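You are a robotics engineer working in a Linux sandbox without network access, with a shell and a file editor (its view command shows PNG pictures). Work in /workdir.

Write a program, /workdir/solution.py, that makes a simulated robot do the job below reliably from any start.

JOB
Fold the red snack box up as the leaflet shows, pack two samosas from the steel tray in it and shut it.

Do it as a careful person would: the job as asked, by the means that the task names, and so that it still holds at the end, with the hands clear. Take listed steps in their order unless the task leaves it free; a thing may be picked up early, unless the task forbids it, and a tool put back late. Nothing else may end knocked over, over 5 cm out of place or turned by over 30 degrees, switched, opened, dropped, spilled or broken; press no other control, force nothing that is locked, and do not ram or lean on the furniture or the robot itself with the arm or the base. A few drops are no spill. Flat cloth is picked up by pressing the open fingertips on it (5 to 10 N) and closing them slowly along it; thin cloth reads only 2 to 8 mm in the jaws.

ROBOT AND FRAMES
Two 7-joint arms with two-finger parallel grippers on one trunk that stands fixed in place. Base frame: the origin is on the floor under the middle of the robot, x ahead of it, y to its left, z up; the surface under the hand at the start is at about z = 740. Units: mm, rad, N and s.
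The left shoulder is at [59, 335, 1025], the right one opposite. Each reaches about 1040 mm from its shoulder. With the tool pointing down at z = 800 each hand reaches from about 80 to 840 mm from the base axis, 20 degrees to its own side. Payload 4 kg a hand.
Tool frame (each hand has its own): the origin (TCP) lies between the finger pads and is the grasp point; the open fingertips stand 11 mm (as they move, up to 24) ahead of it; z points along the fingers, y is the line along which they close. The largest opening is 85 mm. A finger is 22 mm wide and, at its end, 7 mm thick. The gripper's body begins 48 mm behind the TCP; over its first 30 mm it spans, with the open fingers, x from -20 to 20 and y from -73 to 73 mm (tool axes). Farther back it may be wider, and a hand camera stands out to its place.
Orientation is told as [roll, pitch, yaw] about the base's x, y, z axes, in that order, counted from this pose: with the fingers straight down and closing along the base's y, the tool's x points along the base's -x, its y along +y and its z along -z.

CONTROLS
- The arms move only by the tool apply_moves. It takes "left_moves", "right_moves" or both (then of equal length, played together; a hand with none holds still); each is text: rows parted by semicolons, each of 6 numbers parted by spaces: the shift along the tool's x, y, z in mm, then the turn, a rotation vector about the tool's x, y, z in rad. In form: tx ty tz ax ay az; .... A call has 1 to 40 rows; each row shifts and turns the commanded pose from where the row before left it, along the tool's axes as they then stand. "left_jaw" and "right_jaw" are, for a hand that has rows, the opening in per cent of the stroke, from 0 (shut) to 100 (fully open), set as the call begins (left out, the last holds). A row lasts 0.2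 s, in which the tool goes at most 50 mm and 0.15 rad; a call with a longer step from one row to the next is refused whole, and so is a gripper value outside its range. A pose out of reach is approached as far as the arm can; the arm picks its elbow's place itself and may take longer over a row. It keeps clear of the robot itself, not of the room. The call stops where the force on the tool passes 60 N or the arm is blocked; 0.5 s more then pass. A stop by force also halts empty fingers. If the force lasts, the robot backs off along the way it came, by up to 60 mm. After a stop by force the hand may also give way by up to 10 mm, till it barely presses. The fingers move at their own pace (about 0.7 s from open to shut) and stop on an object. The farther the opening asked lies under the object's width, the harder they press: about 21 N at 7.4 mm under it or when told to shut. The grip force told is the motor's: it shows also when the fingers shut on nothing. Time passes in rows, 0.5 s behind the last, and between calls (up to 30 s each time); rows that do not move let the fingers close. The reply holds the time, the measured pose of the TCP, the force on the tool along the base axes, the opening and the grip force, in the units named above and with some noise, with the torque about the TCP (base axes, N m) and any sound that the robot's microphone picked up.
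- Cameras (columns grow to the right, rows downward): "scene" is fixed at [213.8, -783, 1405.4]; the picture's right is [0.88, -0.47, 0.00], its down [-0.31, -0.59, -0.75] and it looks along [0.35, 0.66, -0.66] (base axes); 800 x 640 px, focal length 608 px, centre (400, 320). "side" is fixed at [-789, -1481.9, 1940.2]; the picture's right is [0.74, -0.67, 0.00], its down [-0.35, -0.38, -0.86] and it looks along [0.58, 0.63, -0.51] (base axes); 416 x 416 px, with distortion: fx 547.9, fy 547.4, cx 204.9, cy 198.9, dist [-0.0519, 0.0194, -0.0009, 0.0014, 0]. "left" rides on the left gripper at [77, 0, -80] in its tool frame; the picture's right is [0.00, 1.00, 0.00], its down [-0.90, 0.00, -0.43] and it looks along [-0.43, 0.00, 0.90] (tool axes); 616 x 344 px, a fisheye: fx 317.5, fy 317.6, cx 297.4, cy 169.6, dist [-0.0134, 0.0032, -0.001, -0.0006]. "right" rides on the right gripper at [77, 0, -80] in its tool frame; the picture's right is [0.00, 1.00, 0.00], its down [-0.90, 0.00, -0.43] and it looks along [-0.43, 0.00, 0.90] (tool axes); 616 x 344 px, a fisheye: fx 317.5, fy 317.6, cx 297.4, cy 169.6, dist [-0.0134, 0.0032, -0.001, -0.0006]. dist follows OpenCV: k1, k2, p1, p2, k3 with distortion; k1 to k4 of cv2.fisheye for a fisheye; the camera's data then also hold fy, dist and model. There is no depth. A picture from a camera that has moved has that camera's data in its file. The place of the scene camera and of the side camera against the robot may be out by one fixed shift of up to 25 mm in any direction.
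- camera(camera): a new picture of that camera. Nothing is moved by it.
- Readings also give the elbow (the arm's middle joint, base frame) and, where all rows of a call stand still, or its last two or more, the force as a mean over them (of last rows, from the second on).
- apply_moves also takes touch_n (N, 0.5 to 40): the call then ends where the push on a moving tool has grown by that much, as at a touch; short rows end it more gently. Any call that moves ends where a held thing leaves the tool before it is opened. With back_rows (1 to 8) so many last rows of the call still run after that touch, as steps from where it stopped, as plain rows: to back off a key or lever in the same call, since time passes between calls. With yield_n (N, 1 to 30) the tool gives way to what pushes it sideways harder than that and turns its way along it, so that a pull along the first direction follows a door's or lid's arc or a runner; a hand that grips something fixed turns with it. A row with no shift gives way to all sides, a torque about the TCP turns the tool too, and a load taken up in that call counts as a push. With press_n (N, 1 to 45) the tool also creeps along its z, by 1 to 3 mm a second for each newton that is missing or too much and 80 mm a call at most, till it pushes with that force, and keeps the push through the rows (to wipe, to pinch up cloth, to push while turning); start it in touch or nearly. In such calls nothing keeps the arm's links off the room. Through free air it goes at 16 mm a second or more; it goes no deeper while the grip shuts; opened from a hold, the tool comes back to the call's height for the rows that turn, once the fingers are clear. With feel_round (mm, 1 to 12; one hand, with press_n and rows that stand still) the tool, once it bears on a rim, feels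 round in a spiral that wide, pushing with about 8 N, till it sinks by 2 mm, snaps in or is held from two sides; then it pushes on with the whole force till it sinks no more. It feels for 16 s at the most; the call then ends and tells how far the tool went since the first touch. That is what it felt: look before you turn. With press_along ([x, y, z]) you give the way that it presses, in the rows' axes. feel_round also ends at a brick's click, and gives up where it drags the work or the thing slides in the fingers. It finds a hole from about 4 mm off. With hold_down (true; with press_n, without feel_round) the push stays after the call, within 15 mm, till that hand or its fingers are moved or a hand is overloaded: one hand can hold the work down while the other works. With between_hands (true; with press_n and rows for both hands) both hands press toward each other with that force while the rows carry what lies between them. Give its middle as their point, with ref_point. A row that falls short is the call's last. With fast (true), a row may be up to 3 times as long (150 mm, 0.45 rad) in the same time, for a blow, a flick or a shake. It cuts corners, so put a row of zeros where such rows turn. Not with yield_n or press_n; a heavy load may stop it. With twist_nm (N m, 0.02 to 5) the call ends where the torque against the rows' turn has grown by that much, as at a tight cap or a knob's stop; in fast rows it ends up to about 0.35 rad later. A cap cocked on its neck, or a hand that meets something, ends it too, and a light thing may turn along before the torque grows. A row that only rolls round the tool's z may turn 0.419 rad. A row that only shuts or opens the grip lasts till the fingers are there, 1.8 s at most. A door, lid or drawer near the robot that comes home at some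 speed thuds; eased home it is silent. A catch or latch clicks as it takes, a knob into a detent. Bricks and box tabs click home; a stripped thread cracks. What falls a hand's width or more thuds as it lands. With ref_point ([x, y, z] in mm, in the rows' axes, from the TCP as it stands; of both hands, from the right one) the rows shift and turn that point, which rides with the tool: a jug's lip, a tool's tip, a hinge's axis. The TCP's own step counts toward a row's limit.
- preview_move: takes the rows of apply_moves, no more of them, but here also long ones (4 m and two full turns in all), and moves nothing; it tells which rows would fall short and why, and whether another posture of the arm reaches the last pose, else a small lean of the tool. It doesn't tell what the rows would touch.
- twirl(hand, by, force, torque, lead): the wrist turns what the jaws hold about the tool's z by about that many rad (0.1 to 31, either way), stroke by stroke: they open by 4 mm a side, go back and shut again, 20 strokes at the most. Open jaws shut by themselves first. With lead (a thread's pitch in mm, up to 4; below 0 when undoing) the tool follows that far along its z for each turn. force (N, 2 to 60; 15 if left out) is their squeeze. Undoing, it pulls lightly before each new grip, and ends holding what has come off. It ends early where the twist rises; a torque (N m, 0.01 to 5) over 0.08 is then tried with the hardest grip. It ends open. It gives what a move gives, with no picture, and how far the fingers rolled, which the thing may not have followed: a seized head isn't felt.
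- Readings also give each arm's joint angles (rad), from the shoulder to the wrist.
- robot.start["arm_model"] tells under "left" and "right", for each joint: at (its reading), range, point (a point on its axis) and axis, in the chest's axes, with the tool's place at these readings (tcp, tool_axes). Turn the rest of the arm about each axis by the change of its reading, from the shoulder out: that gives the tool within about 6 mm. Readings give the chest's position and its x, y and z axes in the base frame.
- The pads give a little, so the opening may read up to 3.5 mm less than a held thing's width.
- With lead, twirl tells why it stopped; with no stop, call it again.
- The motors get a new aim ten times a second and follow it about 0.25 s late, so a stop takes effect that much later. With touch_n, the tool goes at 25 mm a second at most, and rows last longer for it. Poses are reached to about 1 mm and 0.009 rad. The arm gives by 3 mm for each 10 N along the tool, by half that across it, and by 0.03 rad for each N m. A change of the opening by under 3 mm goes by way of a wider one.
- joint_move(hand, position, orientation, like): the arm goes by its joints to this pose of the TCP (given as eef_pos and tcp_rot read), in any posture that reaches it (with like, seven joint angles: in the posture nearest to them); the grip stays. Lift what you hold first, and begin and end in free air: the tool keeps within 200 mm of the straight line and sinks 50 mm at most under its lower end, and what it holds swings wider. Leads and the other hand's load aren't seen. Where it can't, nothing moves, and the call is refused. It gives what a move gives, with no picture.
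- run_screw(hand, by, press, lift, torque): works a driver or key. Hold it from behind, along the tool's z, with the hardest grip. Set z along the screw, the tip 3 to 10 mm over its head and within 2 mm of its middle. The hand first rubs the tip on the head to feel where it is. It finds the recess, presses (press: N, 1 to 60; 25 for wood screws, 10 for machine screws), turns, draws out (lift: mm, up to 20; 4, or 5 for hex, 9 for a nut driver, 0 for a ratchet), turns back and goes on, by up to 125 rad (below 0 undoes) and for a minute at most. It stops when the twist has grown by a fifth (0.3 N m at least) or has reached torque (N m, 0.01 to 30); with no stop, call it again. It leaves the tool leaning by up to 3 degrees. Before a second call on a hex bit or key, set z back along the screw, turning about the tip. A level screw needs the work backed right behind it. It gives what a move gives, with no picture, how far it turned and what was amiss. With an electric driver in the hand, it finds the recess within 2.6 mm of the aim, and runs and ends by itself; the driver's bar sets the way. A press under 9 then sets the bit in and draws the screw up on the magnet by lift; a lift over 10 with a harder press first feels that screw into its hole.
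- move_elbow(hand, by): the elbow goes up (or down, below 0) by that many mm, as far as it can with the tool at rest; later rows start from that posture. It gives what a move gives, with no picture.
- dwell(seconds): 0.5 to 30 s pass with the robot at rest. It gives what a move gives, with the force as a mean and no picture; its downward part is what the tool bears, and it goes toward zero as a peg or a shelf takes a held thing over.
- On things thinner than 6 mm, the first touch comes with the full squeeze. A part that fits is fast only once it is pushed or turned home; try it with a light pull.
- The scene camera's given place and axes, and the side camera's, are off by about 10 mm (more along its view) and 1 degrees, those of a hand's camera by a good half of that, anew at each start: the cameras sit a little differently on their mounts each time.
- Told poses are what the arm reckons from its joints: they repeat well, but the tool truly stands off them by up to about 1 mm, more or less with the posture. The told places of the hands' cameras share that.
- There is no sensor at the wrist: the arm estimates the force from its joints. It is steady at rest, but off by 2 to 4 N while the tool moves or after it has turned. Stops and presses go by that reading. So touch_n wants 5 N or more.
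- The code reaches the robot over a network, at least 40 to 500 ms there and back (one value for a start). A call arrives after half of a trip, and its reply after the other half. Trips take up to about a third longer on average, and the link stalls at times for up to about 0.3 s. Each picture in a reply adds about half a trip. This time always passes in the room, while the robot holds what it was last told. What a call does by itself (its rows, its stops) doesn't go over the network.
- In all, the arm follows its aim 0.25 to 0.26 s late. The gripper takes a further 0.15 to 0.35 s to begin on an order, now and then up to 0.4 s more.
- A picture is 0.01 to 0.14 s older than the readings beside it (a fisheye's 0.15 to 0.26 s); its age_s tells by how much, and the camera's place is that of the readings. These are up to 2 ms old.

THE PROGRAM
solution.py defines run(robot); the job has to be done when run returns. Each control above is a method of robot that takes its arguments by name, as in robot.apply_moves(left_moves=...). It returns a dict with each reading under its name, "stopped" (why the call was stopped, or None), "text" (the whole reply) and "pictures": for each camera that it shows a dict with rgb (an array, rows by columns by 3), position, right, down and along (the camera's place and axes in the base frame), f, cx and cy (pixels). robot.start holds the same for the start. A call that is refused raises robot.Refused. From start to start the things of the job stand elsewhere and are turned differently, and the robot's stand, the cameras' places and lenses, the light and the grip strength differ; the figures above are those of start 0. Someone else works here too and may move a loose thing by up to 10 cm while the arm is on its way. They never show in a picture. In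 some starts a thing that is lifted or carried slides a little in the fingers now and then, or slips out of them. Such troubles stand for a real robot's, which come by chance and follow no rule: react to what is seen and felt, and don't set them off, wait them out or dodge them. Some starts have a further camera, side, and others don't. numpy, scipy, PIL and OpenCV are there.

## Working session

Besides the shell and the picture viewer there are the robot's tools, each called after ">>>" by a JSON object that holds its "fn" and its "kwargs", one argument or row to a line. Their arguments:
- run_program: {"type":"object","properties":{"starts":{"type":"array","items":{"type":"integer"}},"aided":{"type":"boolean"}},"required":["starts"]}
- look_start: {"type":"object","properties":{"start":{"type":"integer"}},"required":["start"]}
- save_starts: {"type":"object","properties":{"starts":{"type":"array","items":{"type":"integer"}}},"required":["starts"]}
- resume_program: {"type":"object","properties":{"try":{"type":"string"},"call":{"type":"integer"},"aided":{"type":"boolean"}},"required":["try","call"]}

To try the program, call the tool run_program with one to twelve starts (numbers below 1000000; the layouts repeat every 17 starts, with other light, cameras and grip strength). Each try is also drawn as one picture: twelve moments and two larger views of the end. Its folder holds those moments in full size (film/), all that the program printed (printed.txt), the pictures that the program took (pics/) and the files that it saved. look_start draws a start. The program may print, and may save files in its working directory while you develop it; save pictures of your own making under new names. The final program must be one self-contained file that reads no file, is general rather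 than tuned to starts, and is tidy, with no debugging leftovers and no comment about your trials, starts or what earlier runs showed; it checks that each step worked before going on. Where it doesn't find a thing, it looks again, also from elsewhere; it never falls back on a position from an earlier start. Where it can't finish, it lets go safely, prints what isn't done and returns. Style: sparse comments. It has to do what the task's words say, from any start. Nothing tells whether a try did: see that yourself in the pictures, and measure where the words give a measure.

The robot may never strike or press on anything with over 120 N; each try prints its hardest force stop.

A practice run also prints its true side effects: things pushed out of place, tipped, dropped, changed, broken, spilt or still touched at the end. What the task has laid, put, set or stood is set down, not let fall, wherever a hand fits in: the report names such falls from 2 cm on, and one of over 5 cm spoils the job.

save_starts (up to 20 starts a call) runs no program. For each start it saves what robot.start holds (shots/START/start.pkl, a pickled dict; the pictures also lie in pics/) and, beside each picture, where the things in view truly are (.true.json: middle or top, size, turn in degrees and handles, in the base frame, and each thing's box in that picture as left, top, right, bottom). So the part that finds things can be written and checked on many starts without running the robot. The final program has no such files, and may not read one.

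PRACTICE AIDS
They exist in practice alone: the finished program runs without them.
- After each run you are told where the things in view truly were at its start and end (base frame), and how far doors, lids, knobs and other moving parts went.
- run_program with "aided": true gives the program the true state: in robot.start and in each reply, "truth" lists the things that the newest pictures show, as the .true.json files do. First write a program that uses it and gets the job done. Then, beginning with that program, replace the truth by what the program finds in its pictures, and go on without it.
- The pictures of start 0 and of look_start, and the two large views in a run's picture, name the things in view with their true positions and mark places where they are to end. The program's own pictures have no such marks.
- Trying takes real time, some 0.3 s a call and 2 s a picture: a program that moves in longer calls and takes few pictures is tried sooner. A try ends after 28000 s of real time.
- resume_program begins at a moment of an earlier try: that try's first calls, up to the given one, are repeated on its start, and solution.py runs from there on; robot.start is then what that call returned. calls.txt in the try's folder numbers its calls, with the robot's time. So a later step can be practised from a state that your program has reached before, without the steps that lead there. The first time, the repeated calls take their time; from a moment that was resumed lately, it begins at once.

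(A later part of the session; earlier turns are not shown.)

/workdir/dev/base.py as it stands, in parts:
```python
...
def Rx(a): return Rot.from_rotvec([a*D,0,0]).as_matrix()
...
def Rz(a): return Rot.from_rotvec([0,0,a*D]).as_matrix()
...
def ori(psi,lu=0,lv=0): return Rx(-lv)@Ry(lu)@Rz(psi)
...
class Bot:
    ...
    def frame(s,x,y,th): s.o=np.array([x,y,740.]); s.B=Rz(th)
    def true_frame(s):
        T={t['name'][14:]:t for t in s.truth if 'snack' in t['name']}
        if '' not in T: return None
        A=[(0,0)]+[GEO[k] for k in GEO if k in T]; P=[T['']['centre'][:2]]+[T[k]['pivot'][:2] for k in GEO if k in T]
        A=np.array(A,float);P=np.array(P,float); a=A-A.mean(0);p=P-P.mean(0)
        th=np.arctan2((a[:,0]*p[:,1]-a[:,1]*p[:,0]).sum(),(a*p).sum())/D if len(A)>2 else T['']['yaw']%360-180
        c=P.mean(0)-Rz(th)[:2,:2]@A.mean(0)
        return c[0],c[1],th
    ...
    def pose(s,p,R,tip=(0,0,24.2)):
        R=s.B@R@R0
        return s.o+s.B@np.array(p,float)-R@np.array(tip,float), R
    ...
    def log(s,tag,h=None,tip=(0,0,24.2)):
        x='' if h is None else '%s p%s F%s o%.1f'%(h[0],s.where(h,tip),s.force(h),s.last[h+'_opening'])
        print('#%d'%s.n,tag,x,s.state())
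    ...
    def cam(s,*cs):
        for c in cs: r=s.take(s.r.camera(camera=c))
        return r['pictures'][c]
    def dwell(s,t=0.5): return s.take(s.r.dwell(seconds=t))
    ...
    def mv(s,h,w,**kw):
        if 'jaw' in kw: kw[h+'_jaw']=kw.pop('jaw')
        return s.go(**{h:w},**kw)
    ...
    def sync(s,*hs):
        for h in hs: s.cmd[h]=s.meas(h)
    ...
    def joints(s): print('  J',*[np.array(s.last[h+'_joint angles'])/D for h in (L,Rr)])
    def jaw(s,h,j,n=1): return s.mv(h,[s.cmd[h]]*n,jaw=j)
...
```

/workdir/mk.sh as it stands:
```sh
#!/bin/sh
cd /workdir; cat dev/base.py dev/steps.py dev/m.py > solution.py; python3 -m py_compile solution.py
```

>>> {"fn": "resume_program", "kwargs": {
  "try": "041_start14",
  "call": 90,
  "aided": true
}}

```text
start 14: the program ran to its end; ended at 262 s after 25 calls; force stops 0; side effects: snack box is still touched; picture: runs/042_start14/film.png
truly, at the start (base frame, mm): red snack box middle [411.0, -46.0, 741.0], turned -178.0 degrees; samosa middle [455.0, 287.0, 753.0], turned -8.0 degrees; red snack box inside top [411.0, -48.0, 743.0], turned -178.0 degrees; samosa middle [484.0, 365.0, 753.0], turned 152.0 degrees; steel tray middle [471.0, 327.0, 745.0], turned -20.0 degrees; red snack box left back ear middle [536.0, -157.0, 741.0], turned to 0.0 degrees (shut 90.0, open 0.0); red baby t-shirt middle [723.0, 417.0, 760.0], its own corners (two of the hem, then the upper outer ends) [[679.0, 438.0, 741.0], [711.0, 435.0, 742.0], [661.0, 448.0, 743.0], [754.0, 363.0, 741.0]], the middle of its top edge [730.0, 486.0, 742.0], 28% lying open; red snack box left side middle [533.0, -42.0, 741.0], turned to 0.0 degrees (shut 90.0, open 0.0); leaflet middle [742.0, -67.0, 873.0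], turned -87.0 degrees; red snack box back wall middle [415.0, -162.0, 741.0], turned to -0.0 degrees (shut 90.0, open 0.0); red snack box left lid wing middle [530.0, -273.0, 741.0], turned to 0.0 degrees (shut 90.0, open 0.0); red snack box lid middle [419.0, -273.0, 741.0], turned to 0.0 degrees (shut 90.0, open 0.0); red snack box left front ear middle [528.0, 76.0, 741.0], turned to -0.0 degrees (shut 90.0, open 0.0); red snack box right back ear middle [294.0, -165.0, 741.0], turned to 0.0 degrees (shut 90.0, open 0.0); red snack box front wall middle [408.0, 70.0, 741.0], turned to -0.0 degrees (shut 90.0, open 0.0); red snack box inner wall middle [406.0, 126.0, 741.0], turned to 0.0 degrees (shut 90.0, open 0.0)
truly, at the end (base frame, mm): red snack box middle [415.0, -44.0, 741.0], turned -178.0 degrees; red snack box inside top [415.0, -46.0, 743.0], turned -178.0 degrees; samosa middle [484.0, 365.0, 753.0], turned 152.0 degrees; red snack box inner wall middle [412.0, 40.0, 767.0], turned to 97.2 degrees (shut 90.0, open 0.0); red snack box right side middle [318.0, -48.0, 766.0], turned to 88.9 degrees (shut 90.0, open 0.0); red snack box left side middle [512.0, -41.0, 766.0], turned to 88.8 degrees (shut 90.0, open 0.0); red snack box front wall middle [411.0, 47.0, 766.0], turned to 89.5 degrees (shut 90.0, open 0.0); red snack box wall top middle [411.0, 44.0, 791.0], turned to 81.9 degrees (shut 90.0, open 0.0); red snack box back wall middle [419.0, -154.0, 759.0], turned to 44.3 degrees (shut 90.0, open 0.0); red snack box right back ear middle [349.0, -135.0, 766.0], turned to 90.0 degrees (shut 90.0, open 0.0); red snack box left back ear middle [488.0, -130.0, 766.0], turned to 90.0 degrees (shut 90.0, open 0.0); red snack box right front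 ear middle [344.0, 41.0, 767.0], turned to 89.6 degrees (shut 90.0, open 0.0); red snack box left front ear middle [479.0, 47.0, 767.0], turned to 89.6 degrees (shut 90.0, open 0.0); red snack box lid middle [421.0, -192.0, 860.0], turned to 31.9 degrees (shut 90.0, open 0.0); red snack box right lid wing middle [310.0, -197.0, 863.0], turned to 0.0 degrees (shut 90.0, open 0.0); red snack box left lid wing middle [532.0, -188.0, 863.0], turned to 0.0 degrees (shut 90.0, open 0.0)
truly, parts that move: red snack box left back ear turns from 90 (shut) to 0 (open) degrees: 0 at the start, 0 to 90 on the way, 90 at the end; red snack box left side turns from 90 (shut) to 0 (open) degrees: 0 at the start, 0 to 88.9 on the way, 88.8 at the end; red snack box back wall turns from 90 (shut) to 0 (open) degrees: -0 at the start, -1.6 to 90.5 on the way, 44.3 at the end; red snack box left lid wing turns from 90 (shut) to 0 (open) degrees: 0 at the start, 0 to 0 on the way, 0 at the end; red snack box lid turns from 90 (shut) to 0 (open) degrees: 0 at the start, -1 to 49.7 on the way, 31.9 at the end; red snack box left front ear turns from 90 (shut) to 0 (open) degrees: -0 at the start, -0 to 103.4 on the way, 89.6 at the end; red snack box right back ear turns from 90 (shut) to 0 (open) degrees: 0 at the start, 0 to 90.1 on the way, 90 at the end; red snack box front wall turns from 90 (shut) to 0 (open) degrees: -0 at the start, -0.1 to 92.2 on the way, 89.5 at the end
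#12 held r p[   0.3 -334.    18.2] F[0.5 0.7 0. ] o0.0 Ebf=89.7 Ebn=89.9 B=4.9 Lid=4.7 | box -0.1 2.6 0.2 z0 t0
#13 a80 r p[   0.2 -172.7  197.3] F[ 0.4 -1.6  2.7] o0.0 Ebf=89.7 Ebn=89.9 B=36.8 Lid=38.7 Tk=1.5 | box 0.1 2.4 0.0 z0 t0
#14 root r p[  -0.5 -142.    19.7] F[-0.3  0.9  1.3] o0.0 Ebf=89.7 Ebn=89.9 B=23.3 Lid=49.7 | box 0.5 1.8 0.3 z0 t0
#16 B15 r p[   0.1 -139.    25.1] F[ 1.4 -0.3 -1.9] o0.0 Ebf=89.7 Ebn=89.9 B=25.2 Lid=49.5 | box 0.5 1.8 0.3 z0 t0
#17 B25 r p[   0.1 -136.7   33.2] F[-1.4 -0.9 -1. ] o0.0 Ebf=89.7 Ebn=89.9 B=27.3 Lid=49 | box 0.5 1.8 0.3 z0 t0
#18 B35 r p[   0.4 -132.2   40.6] F[-0.4 -1.  -3.6] o0.0 Ebf=89.7 Ebn=89.9 B=36.5 Lid=41.9 | box 0.5 1.8 0.3 z0 t0
#19 B45 r p[   0.1 -126.8   46.6] F[ 0.4 -3.3 -2.4] o0.0 Ebf=89.7 Ebn=89.9 B=44.1 Lid=41.2 | box 0.5 1.8 0.3 z0 t0
#20 up r p[  1.  -89.2  50.4] F[ 0.  -2.2 13. ] o0.0 Ebf=89.9 Ebn=89.9 B=90.4 Lid=38.6 | box 0.7 1.8 0.3 z0 t0
#21 held r p[  1.2 -89.2  50.3] F[ 0.7 -3.  13.4] o0.0 Ebf=90 Ebn=90 B=90.5 Lid=38.4 | box 0.7 1.8 0.3 z0 t0
#24 off r p[  -0.5 -247.9   45.2] F[-1.6  1.7  0.1] o0.0 Ebf=90 Ebn=90 B=44.3 Lid=31.9 | box 0.7 1.8 0.3 z0 t0
```

```bash
cd /workdir
tail -3 runs/042_start14/calls.txt; cat >> dev/steps.py <<'E'

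def lid_pose(b,B,Lid,p,R,tip):
    Q=Rx(90-B-Lid); o=np.array([0,-91.6-49*np.cos(B*D),1.5+49*np.sin(B*D)])
    return b.pose(o+Q@np.array(p,float),Q@R,tip)
def fold_wing(b,s,B,Lid,roll=110):
    def grip(W,z=138,o=3): return lid_pose(b,B,Lid,np.array([92.1*s,0,z])+Rz(W*s)@(27*s,0,0),Rz(W*s)@ori(180,8*s),(0,0,24.2))
    b.mv(Rr,[grip(0,250)],jaw=50); b.sync(Rr); b.mv(Rr,grip(0)); b.jaw(Rr,0,4); b.log('grip',Rr)
    for W in (40,80,roll):
        b.mv(Rr,[grip(w) for w in np.linspace(W-30,W,4)],turn=0.08); b.log('roll %d'%W,Rr)
    b.dwell(5); b.log('held',Rr)
    b.mv(Rr,[grip(w) for w in np.linspace(roll,63,5)]); b.jaw(Rr,26/.85,3); b.mv(Rr,grip(63,200)); b.log('off',Rr)
    def fork(u,z=128): return lid_pose(b,B,Lid,(u*s,7,z),ori(180,22*s),(0,0,23.5))
    b.mv(Rr,[fork(140,190),fork(140)]); b.log('side',Rr)
    for u in (110,90,77):
        b.mv(Rr,fork(u),step=5); b.log('in %d'%u,Rr)
    b.jaw(Rr,0,5); b.dwell(5); b.log('pinched',Rr)
    b.jaw(Rr,26/.85,3); b.mv(Rr,[fork(125),fork(150,200)],step=15); b.log('off',Rr)
E
cat > dev/m.py <<'E'
def main(robot):
    b=Bot(robot); b.frame(413,-45.6,2.0); b.cam('scene'); b.frame(*b.true_frame()); b.only='B Lid Wf Wn Tk'
    b.mv(Rr,[b.pose((0,-300,150),ori(110,0,-20)),b.pose((60,-260,300),ori(180,0,-14))])
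    fold_wing(b,1,44.3,31.9); b.cam('scene'); b.joints()
    fold_wing(b,-1,44.3,31.9); b.cam('scene'); b.joints()
E
./mk.sh
```

```text
113 260.7 s apply_moves
114 262.1 s apply_moves
115 262.2 s camera
```

>>> {"fn": "resume_program", "kwargs": {
  "try": "042_start14",
  "call": 114,
  "aided": true
}}

```text
start 14: the program ran to its end; ended at 343 s after 33 calls; force stops 0; side effects: snack box is still touched; picture: runs/043_start14/film.png
truly, at the start (base frame, mm): red snack box middle [411.0, -46.0, 741.0], turned -178.0 degrees; samosa middle [455.0, 287.0, 753.0], turned -8.0 degrees; red snack box inside top [411.0, -48.0, 743.0], turned -178.0 degrees; samosa middle [484.0, 365.0, 753.0], turned 152.0 degrees; steel tray middle [471.0, 327.0, 745.0], turned -20.0 degrees; red snack box left back ear middle [536.0, -157.0, 741.0], turned to 0.0 degrees (shut 90.0, open 0.0); red baby t-shirt middle [723.0, 417.0, 760.0], its own corners (two of the hem, then the upper outer ends) [[679.0, 438.0, 741.0], [711.0, 435.0, 742.0], [661.0, 448.0, 743.0], [754.0, 363.0, 741.0]], the middle of its top edge [730.0, 486.0, 742.0], 28% lying open; red snack box left side middle [533.0, -42.0, 741.0], turned to 0.0 degrees (shut 90.0, open 0.0); leaflet middle [742.0, -67.0, 873.0], turned -87.0 degrees; red snack box back wall middle [415.0, -162.0, 741.0], turned to -0.0 degrees (shut 90.0, open 0.0); red snack box left lid wing middle [530.0, -273.0, 741.0], turned to 0.0 degrees (shut 90.0, open 0.0); red snack box lid middle [419.0, -273.0, 741.0], turned to 0.0 degrees (shut 90.0, open 0.0); red snack box left front ear middle [528.0, 76.0, 741.0], turned to -0.0 degrees (shut 90.0, open 0.0); red snack box right back ear middle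 [294.0, -165.0, 741.0], turned to 0.0 degrees (shut 90.0, open 0.0); red snack box front wall middle [408.0, 70.0, 741.0], turned to -0.0 degrees (shut 90.0, open 0.0); red snack box inner wall middle [406.0, 126.0, 741.0], turned to 0.0 degrees (shut 90.0, open 0.0)
truly, at the end (base frame, mm): red snack box middle [414.0, -50.0, 741.0], turned 179.0 degrees; samosa middle [455.0, 287.0, 753.0], turned -8.0 degrees; red snack box inside top [414.0, -51.0, 743.0], turned 179.0 degrees; samosa middle [484.0, 365.0, 753.0], turned 152.0 degrees; red snack box inner wall middle [415.0, 35.0, 767.0], turned to 97.3 degrees (shut 90.0, open 0.0); red snack box left side middle [511.0, -51.0, 766.0], turned to 88.8 degrees (shut 90.0, open 0.0); red snack box right side middle [317.0, -48.0, 766.0], turned to 88.8 degrees (shut 90.0, open 0.0); red snack box front wall middle [415.0, 42.0, 766.0], turned to 89.5 degrees (shut 90.0, open 0.0); red snack box wall top middle [415.0, 39.0, 791.0], turned to 81.7 degrees (shut 90.0, open 0.0); red snack box left back ear middle [482.0, -139.0, 766.0], turned to 89.9 degrees (shut 90.0, open 0.0); red snack box right back ear middle [343.0, -137.0, 766.0], turned to 89.9 degrees (shut 90.0, open 0.0); red snack box back wall middle [412.0, -165.0, 749.0], turned to 18.7 degrees (shut 90.0, open 0.0); red snack box left front ear middle [483.0, 38.0, 767.0], turned to 89.6 degrees (shut 90.0, open 0.0); red snack box right front ear middle [347.0, 40.0, 767.0], turned to 89.6 degrees (shut 90.0, open 0.0); red snack box right lid wing middle [300.0, -245.0, 825.0], turned to 0.1 degrees (shut 90.0, open 0.0); red snack box lid flap middle [410.0, -314.0, 903.0], turned to 1.0 degrees (shut 90.0, open 0.0)
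truly, parts that move: red snack box left back ear turns from 90 (shut) to 0 (open) degrees: 0 at the start, 0 to 90 on the way, 89.9 at the end; red snack box left side turns from 90 (shut) to 0 (open) degrees: 0 at the start, 0 to 88.9 on the way, 88.8 at the end; red snack box back wall turns from 90 (shut) to 0 (open) degrees: -0 at the start, -0.1 to 90.5 on the way, 18.7 at the end; red snack box left lid wing turns from 90 (shut) to 0 (open) degrees: 0 at the start, -0.2 to 78.7 on the way, 41.3 at the end; red snack box lid turns from 90 (shut) to 0 (open) degrees: 0 at the start, -1 to 49.7 on the way, 30.3 at the end; red snack box left front ear turns from 90 (shut) to 0 (open) degrees: -0 at the start, -0 to 89.6 on the way, 89.6 at the end; red snack box right back ear turns from 90 (shut) to 0 (open) degrees: 0 at the start, 0 to 90 on the way, 89.9 at the end; red snack box front wall turns from 90 (shut) to 0 (open) degrees: -0 at the start, -0 to 89.8 on the way, 89.5 at the end
#5 grip r p[ 119.  -158.6  170. ] F[ 1.5 -2.9 -0.2] o2.8 B=44.6 Tk=1 | box 0.6 -0.4 0.3 z0 t0
#6 roll 40 r p[ 113.  -141.9  175. ] F[ 4.4 -2.9  1.6] o3.1 B=46.5 Wf=39.2 Tk=1 | box 0.8 -0.4 0.2 z0 t0
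#7 roll 80 r p[  98.7 -133.6  177.6] F[13.5 -4.1  3.2] o3.1 B=48.1 Wf=70 Tk=1 | box -0.7 -2.0 -0.8 z0 t0
#8 roll 110 r p[  84.4 -129.5  176.6] F[18.6 -3.9  3.2] o3.1 B=46.8 Wf=78.4 Tk=1 | box -5.2 -5.8 -3.7 z0 t0
#9 held r p[  82.8 -128.6  176.6] F[13.  -3.   5.5] o3.1 B=46.8 Wf=78.7 Tk=1 | box -5.8 -6.0 -4.1 z0 t0
#12 off r p[  94.2 -153.2  230.6] F[-0.2  1.6 -0.8] o25.9 B=45.2 Wf=37 Tk=1 | box -5.0 -5.8 -4.1 z0 t0
#13 side r p[ 115.4 -168.9  153.6] F[-0.5  0.4  0.2] o25.9 B=45.2 Wf=37 Tk=1 | box -4.6 -5.6 -4.0 z0 t0
#14 in 110 r p[  91.2 -151.7  156.3] F[ 1.2 -0.8 -1.8] o25.9 B=51.8 Lid=34.3 Wf=41.3 | box -4.4 -5.6 -3.8 z0 t0
#15 in 90 r p[  74.8 -141.   158.2] F[-0.2  0.5 -1.3] o25.9 B=56.5 Lid=38.1 Wf=41.3 Tk=1 | box -4.2 -5.6 -3.8 z0 t0
#16 in 77 r p[  64.3 -133.6  159.8] F[-0.2 -0.4  0.4] o25.9 B=58.2 Lid=38.8 Wf=41.3 Tk=1 | box -4.2 -5.6 -3.8 z0 t0
#18 pinched r p[  64.1 -133.6  160.3] F[-0.6  0.6 -0.6] o0.0 B=54.7 Lid=38.1 Wf=41.3 Tk=1 | box -3.4 -5.5 -3.5 z0 t0
#20 off r p[ 121.5 -191.2  222.4] F[-0.7  0.8 -1.5] o25.9 B=45.1 Wf=41.3 Tk=1 | box -3.0 -5.3 -3.3 z0 t0
  J [ 24.1  46.1 -17.  109.8 -43.3  12.9   5.7] [ -31.5   70.8  -96.1   63.6 -136.3 -101.3  107.4]
#24 grip r p[-118.8 -160.4  170.7] F[ 2.1 -0.1  3. ] o0.0 B=9.7 Tk=1 | box -2.4 -5.3 -3.2 z0 t0
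#25 roll 40 r p[-112.1 -142.5  174.2] F[-1.3  0.2  0.6] o0.0 B=18.7 Tk=1 | box -2.2 -5.3 -3.2 z0 t0
#26 roll 80 r p[ -96.8 -133.5  176.7] F[-0.9 -0.8 -1.1] o0.0 B=18.7 Lid=30.3 | box -2.0 -5.3 -3.3 z0 t0
#27 roll 110 r p[ -82.3 -134.5  176.6] F[-1.3  1.3  1.1] o0.0 B=18.7 Lid=30.3 | box -1.6 -5.1 -3.2 z0 t0
#28 held r p[ -82.5 -134.4  176.5] F[-0.6  0.3  0.9] o0.0 B=18.7 Lid=30.3 | box -1.4 -5.2 -3.0 z0 t0
#31 off r p[-104.6 -150.7  236.6] F[ 0.6  0.3 -0.7] o25.9 B=18.7 Tk=1 | box -1.2 -5.2 -3.0 z0 t0
   >> right hand out of reach, approached as far as the arm can: row 12 (row 12: joint 4 at its end (1 is at the shoulder); short by 5.0 mm and 0.0 rad)
#32 ABORT l[ -1.4 -24.1   2.9] F[-4.5  2.  35. ] r[-139.4 -158.2  195.8] F[ 0.9  0.5 -0.5] B=18.7 Tk=1 | box -1.2 -5.2 -3.0 z0 t0
```

```bash
cd /workdir; cat mk.sh; cat dev/base.py; cat dev/steps.py; cat dev/m.py
```

```text
#!/bin/sh
cd /workdir; cat dev/base.py dev/steps.py dev/m.py > solution.py; python3 -m py_compile solution.py
import numpy as np, cv2, json, pickle, os
from scipy.spatial.transform import Rotation as Rot
np.set_printoptions(precision=1, suppress=True, linewidth=200)
R0 = np.diag([-1.0, 1.0, -1.0])
def rpy2R(r): return Rot.from_euler('xyz', r).as_matrix() @ R0
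def R2rpy(R): return Rot.from_matrix(R @ R0).as_euler('xyz')
D = np.pi/180
def Rx(a): return Rot.from_rotvec([a*D,0,0]).as_matrix()
def Ry(a): return Rot.from_rotvec([0,a*D,0]).as_matrix()
def Rz(a): return Rot.from_rotvec([0,0,a*D]).as_matrix()
L,Rr='left','right'
SHORT={'left side':'Sf','right side':'Sn','left front ear':'Eff','right front ear':'Efn','left back ear':'Ebf','right back ear':'Ebn','front wall':'F','wall top':'T','inner wall':'I','back wall':'B','lid':'Lid','left lid wing':'Wf','right lid wing':'Wn','lid flap':'Tk'}
GEO={'back wall':(0,-91.6),'front wall':(0,91.6),'left side':(96.5,0),'right side':(-96.5,0)}
def tipz(opening):
    return float(np.interp(opening,[0,15,30,45,60,75,85],[24.2,24.2,23.4,21.7,18.9,14.7,11]))

CUT={L:-30,Rr:20}
def ori(psi,lu=0,lv=0): return Rx(-lv)@Ry(lu)@Rz(psi)
def split(h,R):
    Q=R@R0; up=Q[:,2]; ax=np.cross([0,0,1],up); n=np.linalg.norm(ax)
    sw=ax/n*np.arctan2(n,up[2]) if n>1e-9 else np.zeros(3)
    T=Rot.from_rotvec(sw).as_matrix().T@Q
    return sw,(np.arctan2(T[1,0],T[0,0])/D-CUT[h])%360+CUT[h]
def join(sw,psi): return Rot.from_rotvec(sw).as_matrix()@Rz(psi)@R0
class Short(Exception): pass
class Bot:
    def __init__(s, robot):
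        s.r = robot; s.last = robot.start; s.truth=robot.start.get('truth',[])
        if 'left_eef_pos' not in s.last: s.last=robot.dwell(seconds=0.5)
        s.cmd = {h: s.meas(h) for h in (L,Rr)}
        s.o=np.array([0,0,740.]); s.B=np.eye(3); s.n=0; s.bias={}; s.only=None
    def frame(s,x,y,th): s.o=np.array([x,y,740.]); s.B=Rz(th)
    def true_frame(s):
        T={t['name'][14:]:t for t in s.truth if 'snack' in t['name']}
        if '' not in T: return None
        A=[(0,0)]+[GEO[k] for k in GEO if k in T]; P=[T['']['centre'][:2]]+[T[k]['pivot'][:2] for k in GEO if k in T]
        A=np.array(A,float);P=np.array(P,float); a=A-A.mean(0);p=P-P.mean(0)
        th=np.arctan2((a[:,0]*p[:,1]-a[:,1]*p[:,0]).sum(),(a*p).sum())/D if len(A)>2 else T['']['yaw']%360-180
        c=P.mean(0)-Rz(th)[:2,:2]@A.mean(0)
        return c[0],c[1],th
    def state(s):
        T={t['name'][14:]:t for t in s.truth if 'snack' in t['name']}
        f=s.true_frame()
        out=' '.join('%s=%.4g'%(v,T[k]['now']) for k,v in SHORT.items() if k in T and abs(T[k]['now'])>0.5 and (not s.only or v in s.only.split()))
        if f:
            q=s.B.T@(np.array([f[0],f[1],740])-s.o)
            out+=' | box %.1f %.1f %.1f z%d t%s'%(q[0],q[1],f[2]-np.arctan2(s.B[1,0],s.B[0,0])/D,T['']['centre'][2]-741,T['']['tilt'])
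        return out
    def meas(s, h):
        return np.array(s.last[h+'_eef_pos'], float), rpy2R(s.last[h+'_tcp_rot'])
    def force(s,h): return s.B.T@np.array(s.last[h+'_contact_force'])
    def pose(s,p,R,tip=(0,0,24.2)):
        R=s.B@R@R0
        return s.o+s.B@np.array(p,float)-R@np.array(tip,float), R
    def where(s,h,tip=(0,0,24.2)):
        p,R=s.meas(h); return s.B.T@(p+R@np.array(tip,float)-s.o)
    def log(s,tag,h=None,tip=(0,0,24.2)):
        x='' if h is None else '%s p%s F%s o%.1f'%(h[0],s.where(h,tip),s.force(h),s.last[h+'_opening'])
        print('#%d'%s.n,tag,x,s.state())
    def take(s,r):
        s.n+=1
        if 'truth' in r: s.truth=r['truth']
        if 'left_eef_pos' in r: s.last=r
        for line in r['text'].split('\n'):
            if not line.startswith(('t:','left_','right_','chest','left joints','right joints','taken','stops so far')): print('   >>',line[:70] if 0 else line[:250]) if 'as much as was asked' not in line else 0
        return r
    def cam(s,*cs):
        for c in cs: r=s.take(s.r.camera(camera=c))
        return r['pictures'][c]
    def dwell(s,t=0.5): return s.take(s.r.dwell(seconds=t))
    def count(s,h,a,b,step,turn):
        w=np.linalg.norm(Rot.from_matrix(a[1].T@b[1]).as_rotvec())
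        if w>0.7:
            (s0,p0),(s1,p1)=split(h,a[1]),split(h,b[1]); w=np.linalg.norm(s1-s0)+abs(p1-p0)*D
        return max(1,int(np.ceil(max(np.linalg.norm(b[0]-a[0])/step,w/turn))))
    def rows(s, h, a, b, n):
        (p,R),(q,S)=a,b
        w=Rot.from_matrix(R.T@S).as_rotvec()
        if np.linalg.norm(w)>0.7:
            (s0,p0),(s1,p1)=split(h,R),split(h,S)
            return [(p+(q-p)*k/n, join(s0+(s1-s0)*k/n,p0+(p1-p0)*k/n)) for k in range(1,n+1)]
        return [(p+(q-p)*k/n, R@Rot.from_rotvec(w*k/n).as_matrix()) for k in range(1,n+1)]
    def unwind(s):
        W={}
        for h,sg in ((L,-1),(Rr,1)):
            j=s.last[h+'_joint angles'][6]; p,R=s.cmd[h]
            if abs(j)>2: W[h]=[(p,Rz(-sg*np.sign(j)*a)@R) for a in (35,70)]
        if W: s.go(**W)
    def text(s, a, path):
        out=[]
        for b in path:
            t=a[1].T@(b[0]-a[0]); w=Rot.from_matrix(a[1].T@b[1]).as_rotvec()
            out.append('%.3f %.3f %.3f %.5f %.5f %.5f'%(*t,*w)); a=b
        return '; '.join(out)
    def go(s, left=None, right=None, step=40, turn=0.14, **kw):
        W={h:(w if isinstance(w,list) else [w]) for h,w in ((L,left),(Rr,right)) if w is not None}
        m=max(len(w) for w in W.values())
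        W={h:[s.cmd[h]]+w+[w[-1]]*(m-len(w)) for h,w in W.items()}
        path={h:[] for h in W}
        for i in range(m):
            n=max(s.count(h,w[i],w[i+1],step,turn) for h,w in W.items())
            for h,w in W.items(): path[h]+=s.rows(h,w[i],w[i+1],n)
        N=len(path[h])
        for k in range(0,N,40):
            s.take(s.r.apply_moves(**{h+'_moves':s.text(s.cmd[h],path[h][k:k+40]) for h in W},**kw))
            for h in W: s.cmd[h]=path[h][k:k+40][-1]
            if 'left the tool' in s.last['text']:
                s.sync(*W); return s.go(**{h:path[h][-1] for h in W},step=step,turn=turn,**kw)
            if s.last['stopped'] or 'press_n' in kw or 'out of reach' in s.last['text']:
                for h in W: s.cmd[h]=s.meas(h)
            if 'out of reach' in s.last['text'] or (s.last['stopped'] and not ({'touch_n','press_n','twist_nm'}&set(kw))): s.log2('ABORT'); raise Short()
            if s.last['stopped']: break
        return s.last
    def mv(s,h,w,**kw):
        if 'jaw' in kw: kw[h+'_jaw']=kw.pop('jaw')
        return s.go(**{h:w},**kw)
    def hold(s,h,f=15,bias=(0,0)):
        s.shift(h,(0,0,-30),step=3,touch_n=5); s.bias[h]=bias
        return s.mv(h,s.rel(h,[(0,0,0)]*4+[(*bias,0)]*5),press_n=f,hold_down=True,press_along=s.along(h,(0,0,-1)))
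    def release(s,h,up=100):
        u,v=s.bias.get(h,(0,0)); s.mv(h,s.rel(h,[(-u,-v,0),(-u,-v,10),(-u,-v,20),(-u,-v,30),(-u,-v,up)])); s.sync(h)
    def along(s,h,d): return [float(x) for x in s.cmd[h][1].T@s.B@np.array(d,float)]
    def rel(s,h,ds): return [(s.cmd[h][0]+s.B@np.array(d,float),s.cmd[h][1]) for d in ds]
    def sync(s,*hs):
        for h in hs: s.cmd[h]=s.meas(h)
    def log2(s,tag,tip=(0,0,24.2)):
        print('#%d'%s.n,tag,' '.join('%s%s F%s'%(h[0],s.where(h,tip),s.force(h)) for h in (L,Rr)),s.state())
    def joints(s): print('  J',*[np.array(s.last[h+'_joint angles'])/D for h in (L,Rr)])
    def jaw(s,h,j,n=1): return s.mv(h,[s.cmd[h]]*n,jaw=j)
    def shift(s,h,d,**kw): return s.mv(h,(s.cmd[h][0]+s.B@np.array(d,float),s.cmd[h][1]),**kw)

def run(robot):
    try: main(robot)
    except Short: robot.camera(camera='scene')

SIDE=96.5; WALL=49.
def pad(s): return (0,42.5*s,11)
def arc(a,r=WALL): return np.array([r*(1-np.cos(a*D)),r*np.sin(a*D)])
def fold_side(b,s,over=144):
    RL=ori(180,0,30)
    R=ori(90,3*s); tip=pad(-s)
    b.go(left=b.pose((-30*s,45,100),RL),right=b.pose((150*s,5,100),R,tip),left_jaw=0,right_jaw=100); b.sync(L,Rr)
    b.go(left=b.pose((-30*s,45,15),RL),right=b.pose((150*s,5,8),R,tip))
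    b.hold(L,42,(-10 if s<0 else 4,5)); 
    b.sync(Rr)
    b.go(right=[b.pose((150*s,5,-1.5),R,tip),b.pose((132.5*s,5,-1.5),R,tip)],step=5); b.log('press',Rr,tip)
    b.go(right=[b.pose(((132.5-arc(a)[0])*s,5,arc(a)[1]),R,tip) for a in range(4,41,4)]); b.log('lift',Rr,tip)
    b.go(right=[b.pose((150*s,5,25),R,tip),b.pose((152*s,-30,3),R,tip)],step=10); 
    path=[b.pose(((145.5-5-arc(a)[0])*s,-30,max(3,arc(a)[1]-11)),R,tip) for a in range(15,76,6)]
    b.go(right=path); 
    def at(a,r=39): return b.pose(((SIDE+r*np.cos(a*D)+(1.5-2)*np.sin(a*D))*s,-30,1.5+r*np.sin(a*D)-(1.5-2)*np.cos(a*D)),R,tip)
    b.go(right=[at(a) for a in list(range(82,over,8))+[over+3]]); b.log('over',Rr,tip)
    b.dwell(6); b.log('over',Rr,tip)
    b.go(right=[at(a) for a in list(range(over-10,60,-12))]); 
    b.shift(Rr,(0,0,70)); b.release(L); b.sync(L,Rr); b.log('up')

def fold_ear(b,h,s,e,R,over=135):
    Rt=R@R0
    def at(g,z=10,r=40,gap=0):
        d=np.array([-s*np.sin(g*D),e*np.cos(g*D),0]); n=np.array([s*np.cos(g*D),e*np.sin(g*D),0])
        rho=11*abs(n@Rt[:,0])+7*abs(n@Rt[:,1])
        return b.pose(np.array([(SIDE+1.5)*s,88.3*e,z])+r*d+(1.5+rho+gap)*n,R)
    b.mv(h,[at(0,100,gap=24)],jaw=0); b.sync(h)
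    b.mv(h,[at(0,gap=24),at(0,gap=8)]+[at(g) for g in np.linspace(5,over,int(over/9))],step=20); b.log('ear',h)
    b.dwell(5); b.log('ear',h)
    b.mv(h,[at(g) for g in np.linspace(over-15,60,5)]+[at(60,100)],step=20); b.log('  off')

def turned(b,pose,p,axis,a):
    c=b.o+b.B@np.array(p,float); Q=Rot.from_rotvec(b.B@np.array(axis,float)*a*D).as_matrix()
    return c+Q@(pose[0]-c),Q@pose[1]
def fold_back(b):
    b.sync(L); b.jaw(L,4,4); P=b.cmd[L]
    R=ori(90,0,-35); tip=(-11,0,24.2)
    b.mv(Rr,[b.pose((0,-200,100),ori(90),tip),b.pose((0,-375,60),R,tip)]); b.sync(Rr)
    b.mv(L,[turned(b,P,(0,93,0),(1,0,0),-a) for a in (3,6,9)])
    b.mv(Rr,[b.pose((0,-375,18),R,tip),b.pose((0,-334,18),R,tip)],step=20)
    b.mv(L,[turned(b,P,(0,93,0),(1,0,0),-a) for a in (6,3,0)])
    b.jaw(L,40,3); b.shift(L,(0,0,70)); RL=ori(180,0,25)
    b.mv(L,[b.pose((0,-15,80),RL),b.pose((0,-15,20),RL)],jaw=0); b.hold(L,35); b.sync(Rr); b.cam('scene'); b.log('held',Rr,tip)
    def at(e,r,B=0): return b.pose((0,-91.6-49*np.cos(B*D)-r*np.cos(e*D),-1.5+49*np.sin(B*D)+r*np.sin(e*D)),R,tip)
    b.mv(Rr,[at(e,193,8) for e in (15,30,45,60,70,80)],step=40); b.log('a80',Rr,tip)
    b.mv(Rr,[at(80,30,8),at(82,14,8)],step=40); b.log('root',Rr,tip); b.cam('left')
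    for B in (15,25,35,45):
        b.mv(Rr,at(90,14,B),step=20); b.log('B%d'%B,Rr,tip)
    def wall(B,r=43): return b.pose((0,-91.6-r*np.cos(B*D)-1.5*np.sin(B*D),1.5+r*np.sin(B*D)-1.5*np.cos(B*D)),R,tip)
    b.mv(Rr,[wall(55,55),wall(65,45),wall(80),wall(95)],step=20); b.log('up',Rr,tip)
    b.dwell(5); b.log('held',Rr,tip); b.cam('scene')
    b.mv(Rr,[wall(a) for a in (75,60,45,35)]); b.shift(Rr,(0,-120,20)); b.log('off',Rr,tip)

def sides_and_ears(b):
    fold_side(b,-1); b.frame(*b.true_frame())
    fold_side(b,1); b.frame(*b.true_frame())
    RL=ori(180,0,30)
    b.go(left=b.pose((0,55,100),RL),right=b.pose((110,-130,100),ori(90))); b.sync(L)
    b.go(left=b.pose((0,55,12),RL)); b.hold(L,25)
    fold_ear(b,Rr,1,-1,ori(90,0,-10),155); fold_ear(b,Rr,-1,-1,ori(110,0,-10),155)
    b.release(L); b.frame(*b.true_frame())
    RR=ori(180,0,-30)
    b.go(left=b.pose((0,160,100),ori(250)),right=b.pose((0,-50,100),RR)); b.sync(Rr)
    b.go(right=b.pose((0,-50,12),RR)); b.hold(Rr,35)
    fold_ear(b,L,1,1,ori(250,0,10)); fold_ear(b,L,-1,1,ori(250,0,10))
    b.go(left=b.pose((0,130,150),ori(180,-20,10))); b.cam('scene')
def unit(a): return np.array([np.cos(a*D),np.sin(a*D)])
def front_point(F,T,I,r):
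    return np.array([91.6,1.5])+49*unit(F)+6.8*unit(F+T)+r*unit(F+T+I)+1.5*unit(F+T+I-90)
def fold_front(b):
    tip=(0,7,24.2)
    def at(p,lean): return b.pose((0,*p),ori(180,0,lean),tip)
    b.mv(L,at((203,100),-3),jaw=0); b.sync(L)
    b.mv(L,at((203,8),-3))
    b.mv(L,[at((203,-1.5),-3),at((187,-1.5),-3)],step=5); b.log('press',L,tip)
    b.mv(L,[at(p,-3) for p in ((187,8),(184,18),(177,31),(167,44))],step=5)
    b.dwell(3); b.log('lift',L,tip)
    b.mv(L,[at((203,30),0),at((200,12),25),at((185,12),25)],step=10); b.log('under',L,tip)
    path=[at(front_point(F,21,9,48)-15*unit(65),25) for F in (10,20,30)]+[at(front_point(F,22,9,34),25) for F in range(45,90,11)]
    b.mv(L,path,step=5); b.log('F up',L,tip)
    for a in (45,60,75,90,105,120):
        T=np.interp(a,[30,60,120],[22,30,34])
        b.mv(L,at(front_point(89,T,a-T,34)-(0,np.interp(a,[60,120],[0,3])),np.interp(a,[30,90],[25,0])),step=3); b.log('roll %d'%a,L,tip)
    b.dwell(5); b.log('rolled',L,tip)
    b.mv(L,[at(p,0) for p in ((52,60),(65,90),(100,115),(160,125))],step=15); b.log('off',L,tip)
def lock_front(b):
    def at(v,h,o,lean): return b.pose((0,v,h),ori(180,0,lean),(0,-o/2,tipz(o)))
    b.mv(L,[at(180,90,85,45),at(150,28,85,45)],jaw=100)
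    b.mv(L,[at(125,27,85,45),at(110,30,85,45),at(94,31,85,45)],step=6); b.log('up',L,(0,-42.5,11))
    for a in (70,85,100,112,124,136,148,160,170):
        T=np.interp(a,[70,120,170],[22,25,45]); q=front_point(89,T,a-T,36); p=np.array([93.5,np.interp(a,[70,110,170],[31,28,18])])
        o=np.linalg.norm(q-p); lean=np.arctan2(q[1]-p[1],p[0]-q[0])/D
        b.mv(L,[at(*p,o,lean)]*2,jaw=o/.85,step=4); b.log('pinch %d %d'%(a,o),L,(0,-o/2,tipz(o)))
    b.mv(L,[b.pose((0,88.3,17),ori(180))]*4,jaw=0); b.log('shut',L)
    b.release(Rr)
    R=ori(90,-20,-20)
    b.mv(Rr,[b.pose((-75,50,100),R),b.pose((-75,85,70),R)])
    b.shift(Rr,(0,-3,-32),step=2); b.log('press',Rr)
    for o in (13.5,0,13):
        b.jaw(L,o/.85,5); b.log('jaw',L)
    b.shift(Rr,(-10,-20,70))

def lid_pose(b,B,Lid,p,R,tip):
    Q=Rx(90-B-Lid); o=np.array([0,-91.6-49*np.cos(B*D),1.5+49*np.sin(B*D)])
    return b.pose(o+Q@np.array(p,float),Q@R,tip)
def fold_wing(b,s,B,Lid,roll=110):
    def grip(W,z=138,o=3): return lid_pose(b,B,Lid,np.array([92.1*s,0,z])+Rz(W*s)@(27*s,0,0),Rz(W*s)@ori(180,8*s),(0,0,24.2))
    b.mv(Rr,[grip(0,250)],jaw=50); b.sync(Rr); b.mv(Rr,grip(0)); b.jaw(Rr,0,4); b.log('grip',Rr)
    for W in (40,80,roll):
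        b.mv(Rr,[grip(w) for w in np.linspace(W-30,W,4)],turn=0.08); b.log('roll %d'%W,Rr)
    b.dwell(5); b.log('held',Rr)
    b.mv(Rr,[grip(w) for w in np.linspace(roll,63,5)]); b.jaw(Rr,26/.85,3); b.mv(Rr,grip(63,200)); b.log('off',Rr)
    def fork(u,z=128): return lid_pose(b,B,Lid,(u*s,7,z),ori(180,22*s),(0,0,23.5))
    b.mv(Rr,[fork(140,190),fork(140)]); b.log('side',Rr)
    for u in (110,90,77):
        b.mv(Rr,fork(u),step=5); b.log('in %d'%u,Rr)
    b.jaw(Rr,0,5); b.dwell(5); b.log('pinched',Rr)
    b.jaw(Rr,26/.85,3); b.mv(Rr,[fork(125),fork(150,200)],step=15); b.log('off',Rr)
def main(robot):
    b=Bot(robot); b.frame(413,-45.6,2.0); b.cam('scene'); b.frame(*b.true_frame()); b.only='B Lid Wf Wn Tk'
    b.mv(Rr,[b.pose((0,-300,150),ori(110,0,-20)),b.pose((60,-260,300),ori(180,0,-14))])
    fold_wing(b,1,44.3,31.9); b.cam('scene'); b.joints()
    fold_wing(b,-1,44.3,31.9); b.cam('scene'); b.joints()
```

```bash
cd /workdir; ls; ls runs | tail -8; cat dev/cam.py dev/sheet.py
```

```text
__pycache__
dev
mk.sh
pics
runs
shots
solution.py
start0
036_start14
037_start14
038_start14
039_start14
040_start14
041_start14
042_start14
043_start14
import numpy as np, cv2, json
def load(path):
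    c=json.load(open(path+'.json')); c['rgb']=cv2.imread(path+'.png')[:,:,::-1]
    for k in ('position','right','down','along'): c[k]=np.array(c[k],float)
    return c
def project(c,P):
    Q=(np.asarray(P,float)-c['position'])@np.array([c['right'],c['down'],c['along']]).T
    x,y,z=Q[...,0],Q[...,1],Q[...,2]
    if c.get('model')=='fisheye':
        r=np.hypot(x,y)+1e-9; t=np.arctan2(r,z); k=c['dist']
        s=t*(1+k[0]*t**2+k[1]*t**4+k[2]*t**6+k[3]*t**8)/r
        a,b=x*s,y*s
    else:
        a,b=x/z,y/z
        if 'dist' in c:
            k=c['dist']; r2=a*a+b*b; s=1+k[0]*r2+k[1]*r2**2+k[4]*r2**3
            a,b=a*s+2*k[2]*a*b+k[3]*(r2+2*a*a), b*s+k[2]*(r2+2*b*b)+2*k[3]*a*b
    return np.stack([c['cx']+c['f']*a,c['cy']+c.get('fy',c['f'])*b],-1)
def ortho(c,pose,ur,vr,s=2,z=742.5):
    u,v=np.meshgrid(np.arange(ur[0],ur[1],1/s),np.arange(vr[1],vr[0],-1/s))
    th=np.radians(pose[2])
    P=np.stack([pose[0]+u*np.cos(th)-v*np.sin(th),pose[1]+u*np.sin(th)+v*np.cos(th),0*u+z],-1)
    m=project(c,P).astype(np.float32)
    return cv2.remap(np.ascontiguousarray(c['rgb'][:,:,::-1]),m[...,0],m[...,1],cv2.INTER_CUBIC)
import sys,glob,cv2,numpy as np,os
# usage: sheet.py run pattern cols scale [first last] [crop x0 y0 x1 y1]
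run=sorted(glob.glob('/workdir/runs/%s*'%sys.argv[1]))[-1]
fs=sorted(glob.glob(run+'/'+sys.argv[2])); cols=int(sys.argv[3]); sc=float(sys.argv[4])
if len(sys.argv)>5: fs=eval('[fs[i] for i in %s]'%sys.argv[5]) if ':' not in sys.argv[5] else eval('fs%s'%sys.argv[5])
ims=[]
for f in fs:
    im=cv2.imread(f)
    if len(sys.argv)>6:
        x0,y0,x1,y1=map(int,sys.argv[6:10]); im=im[y0:y1,x0:x1]
    im=cv2.resize(im,None,fx=sc,fy=sc,interpolation=cv2.INTER_AREA if sc<1 else cv2.INTER_CUBIC)
    cv2.putText(im,os.path.basename(f)[:-4],(4,16),0,0.5,(0,0,255),1); ims.append(im)
H=max(i.shape[0] for i in ims); W=max(i.shape[1] for i in ims)
ims=[cv2.copyMakeBorder(i,0,H-i.shape[0],0,W-i.shape[1],0) for i in ims]
while len(ims)%cols: ims.append(ims[0]*0)
cv2.imwrite('/workdir/pics/s.png',np.vstack([np.hstack(ims[i:i+cols]) for i in range(0,len(ims),cols)]))
print(run,len(fs))
```

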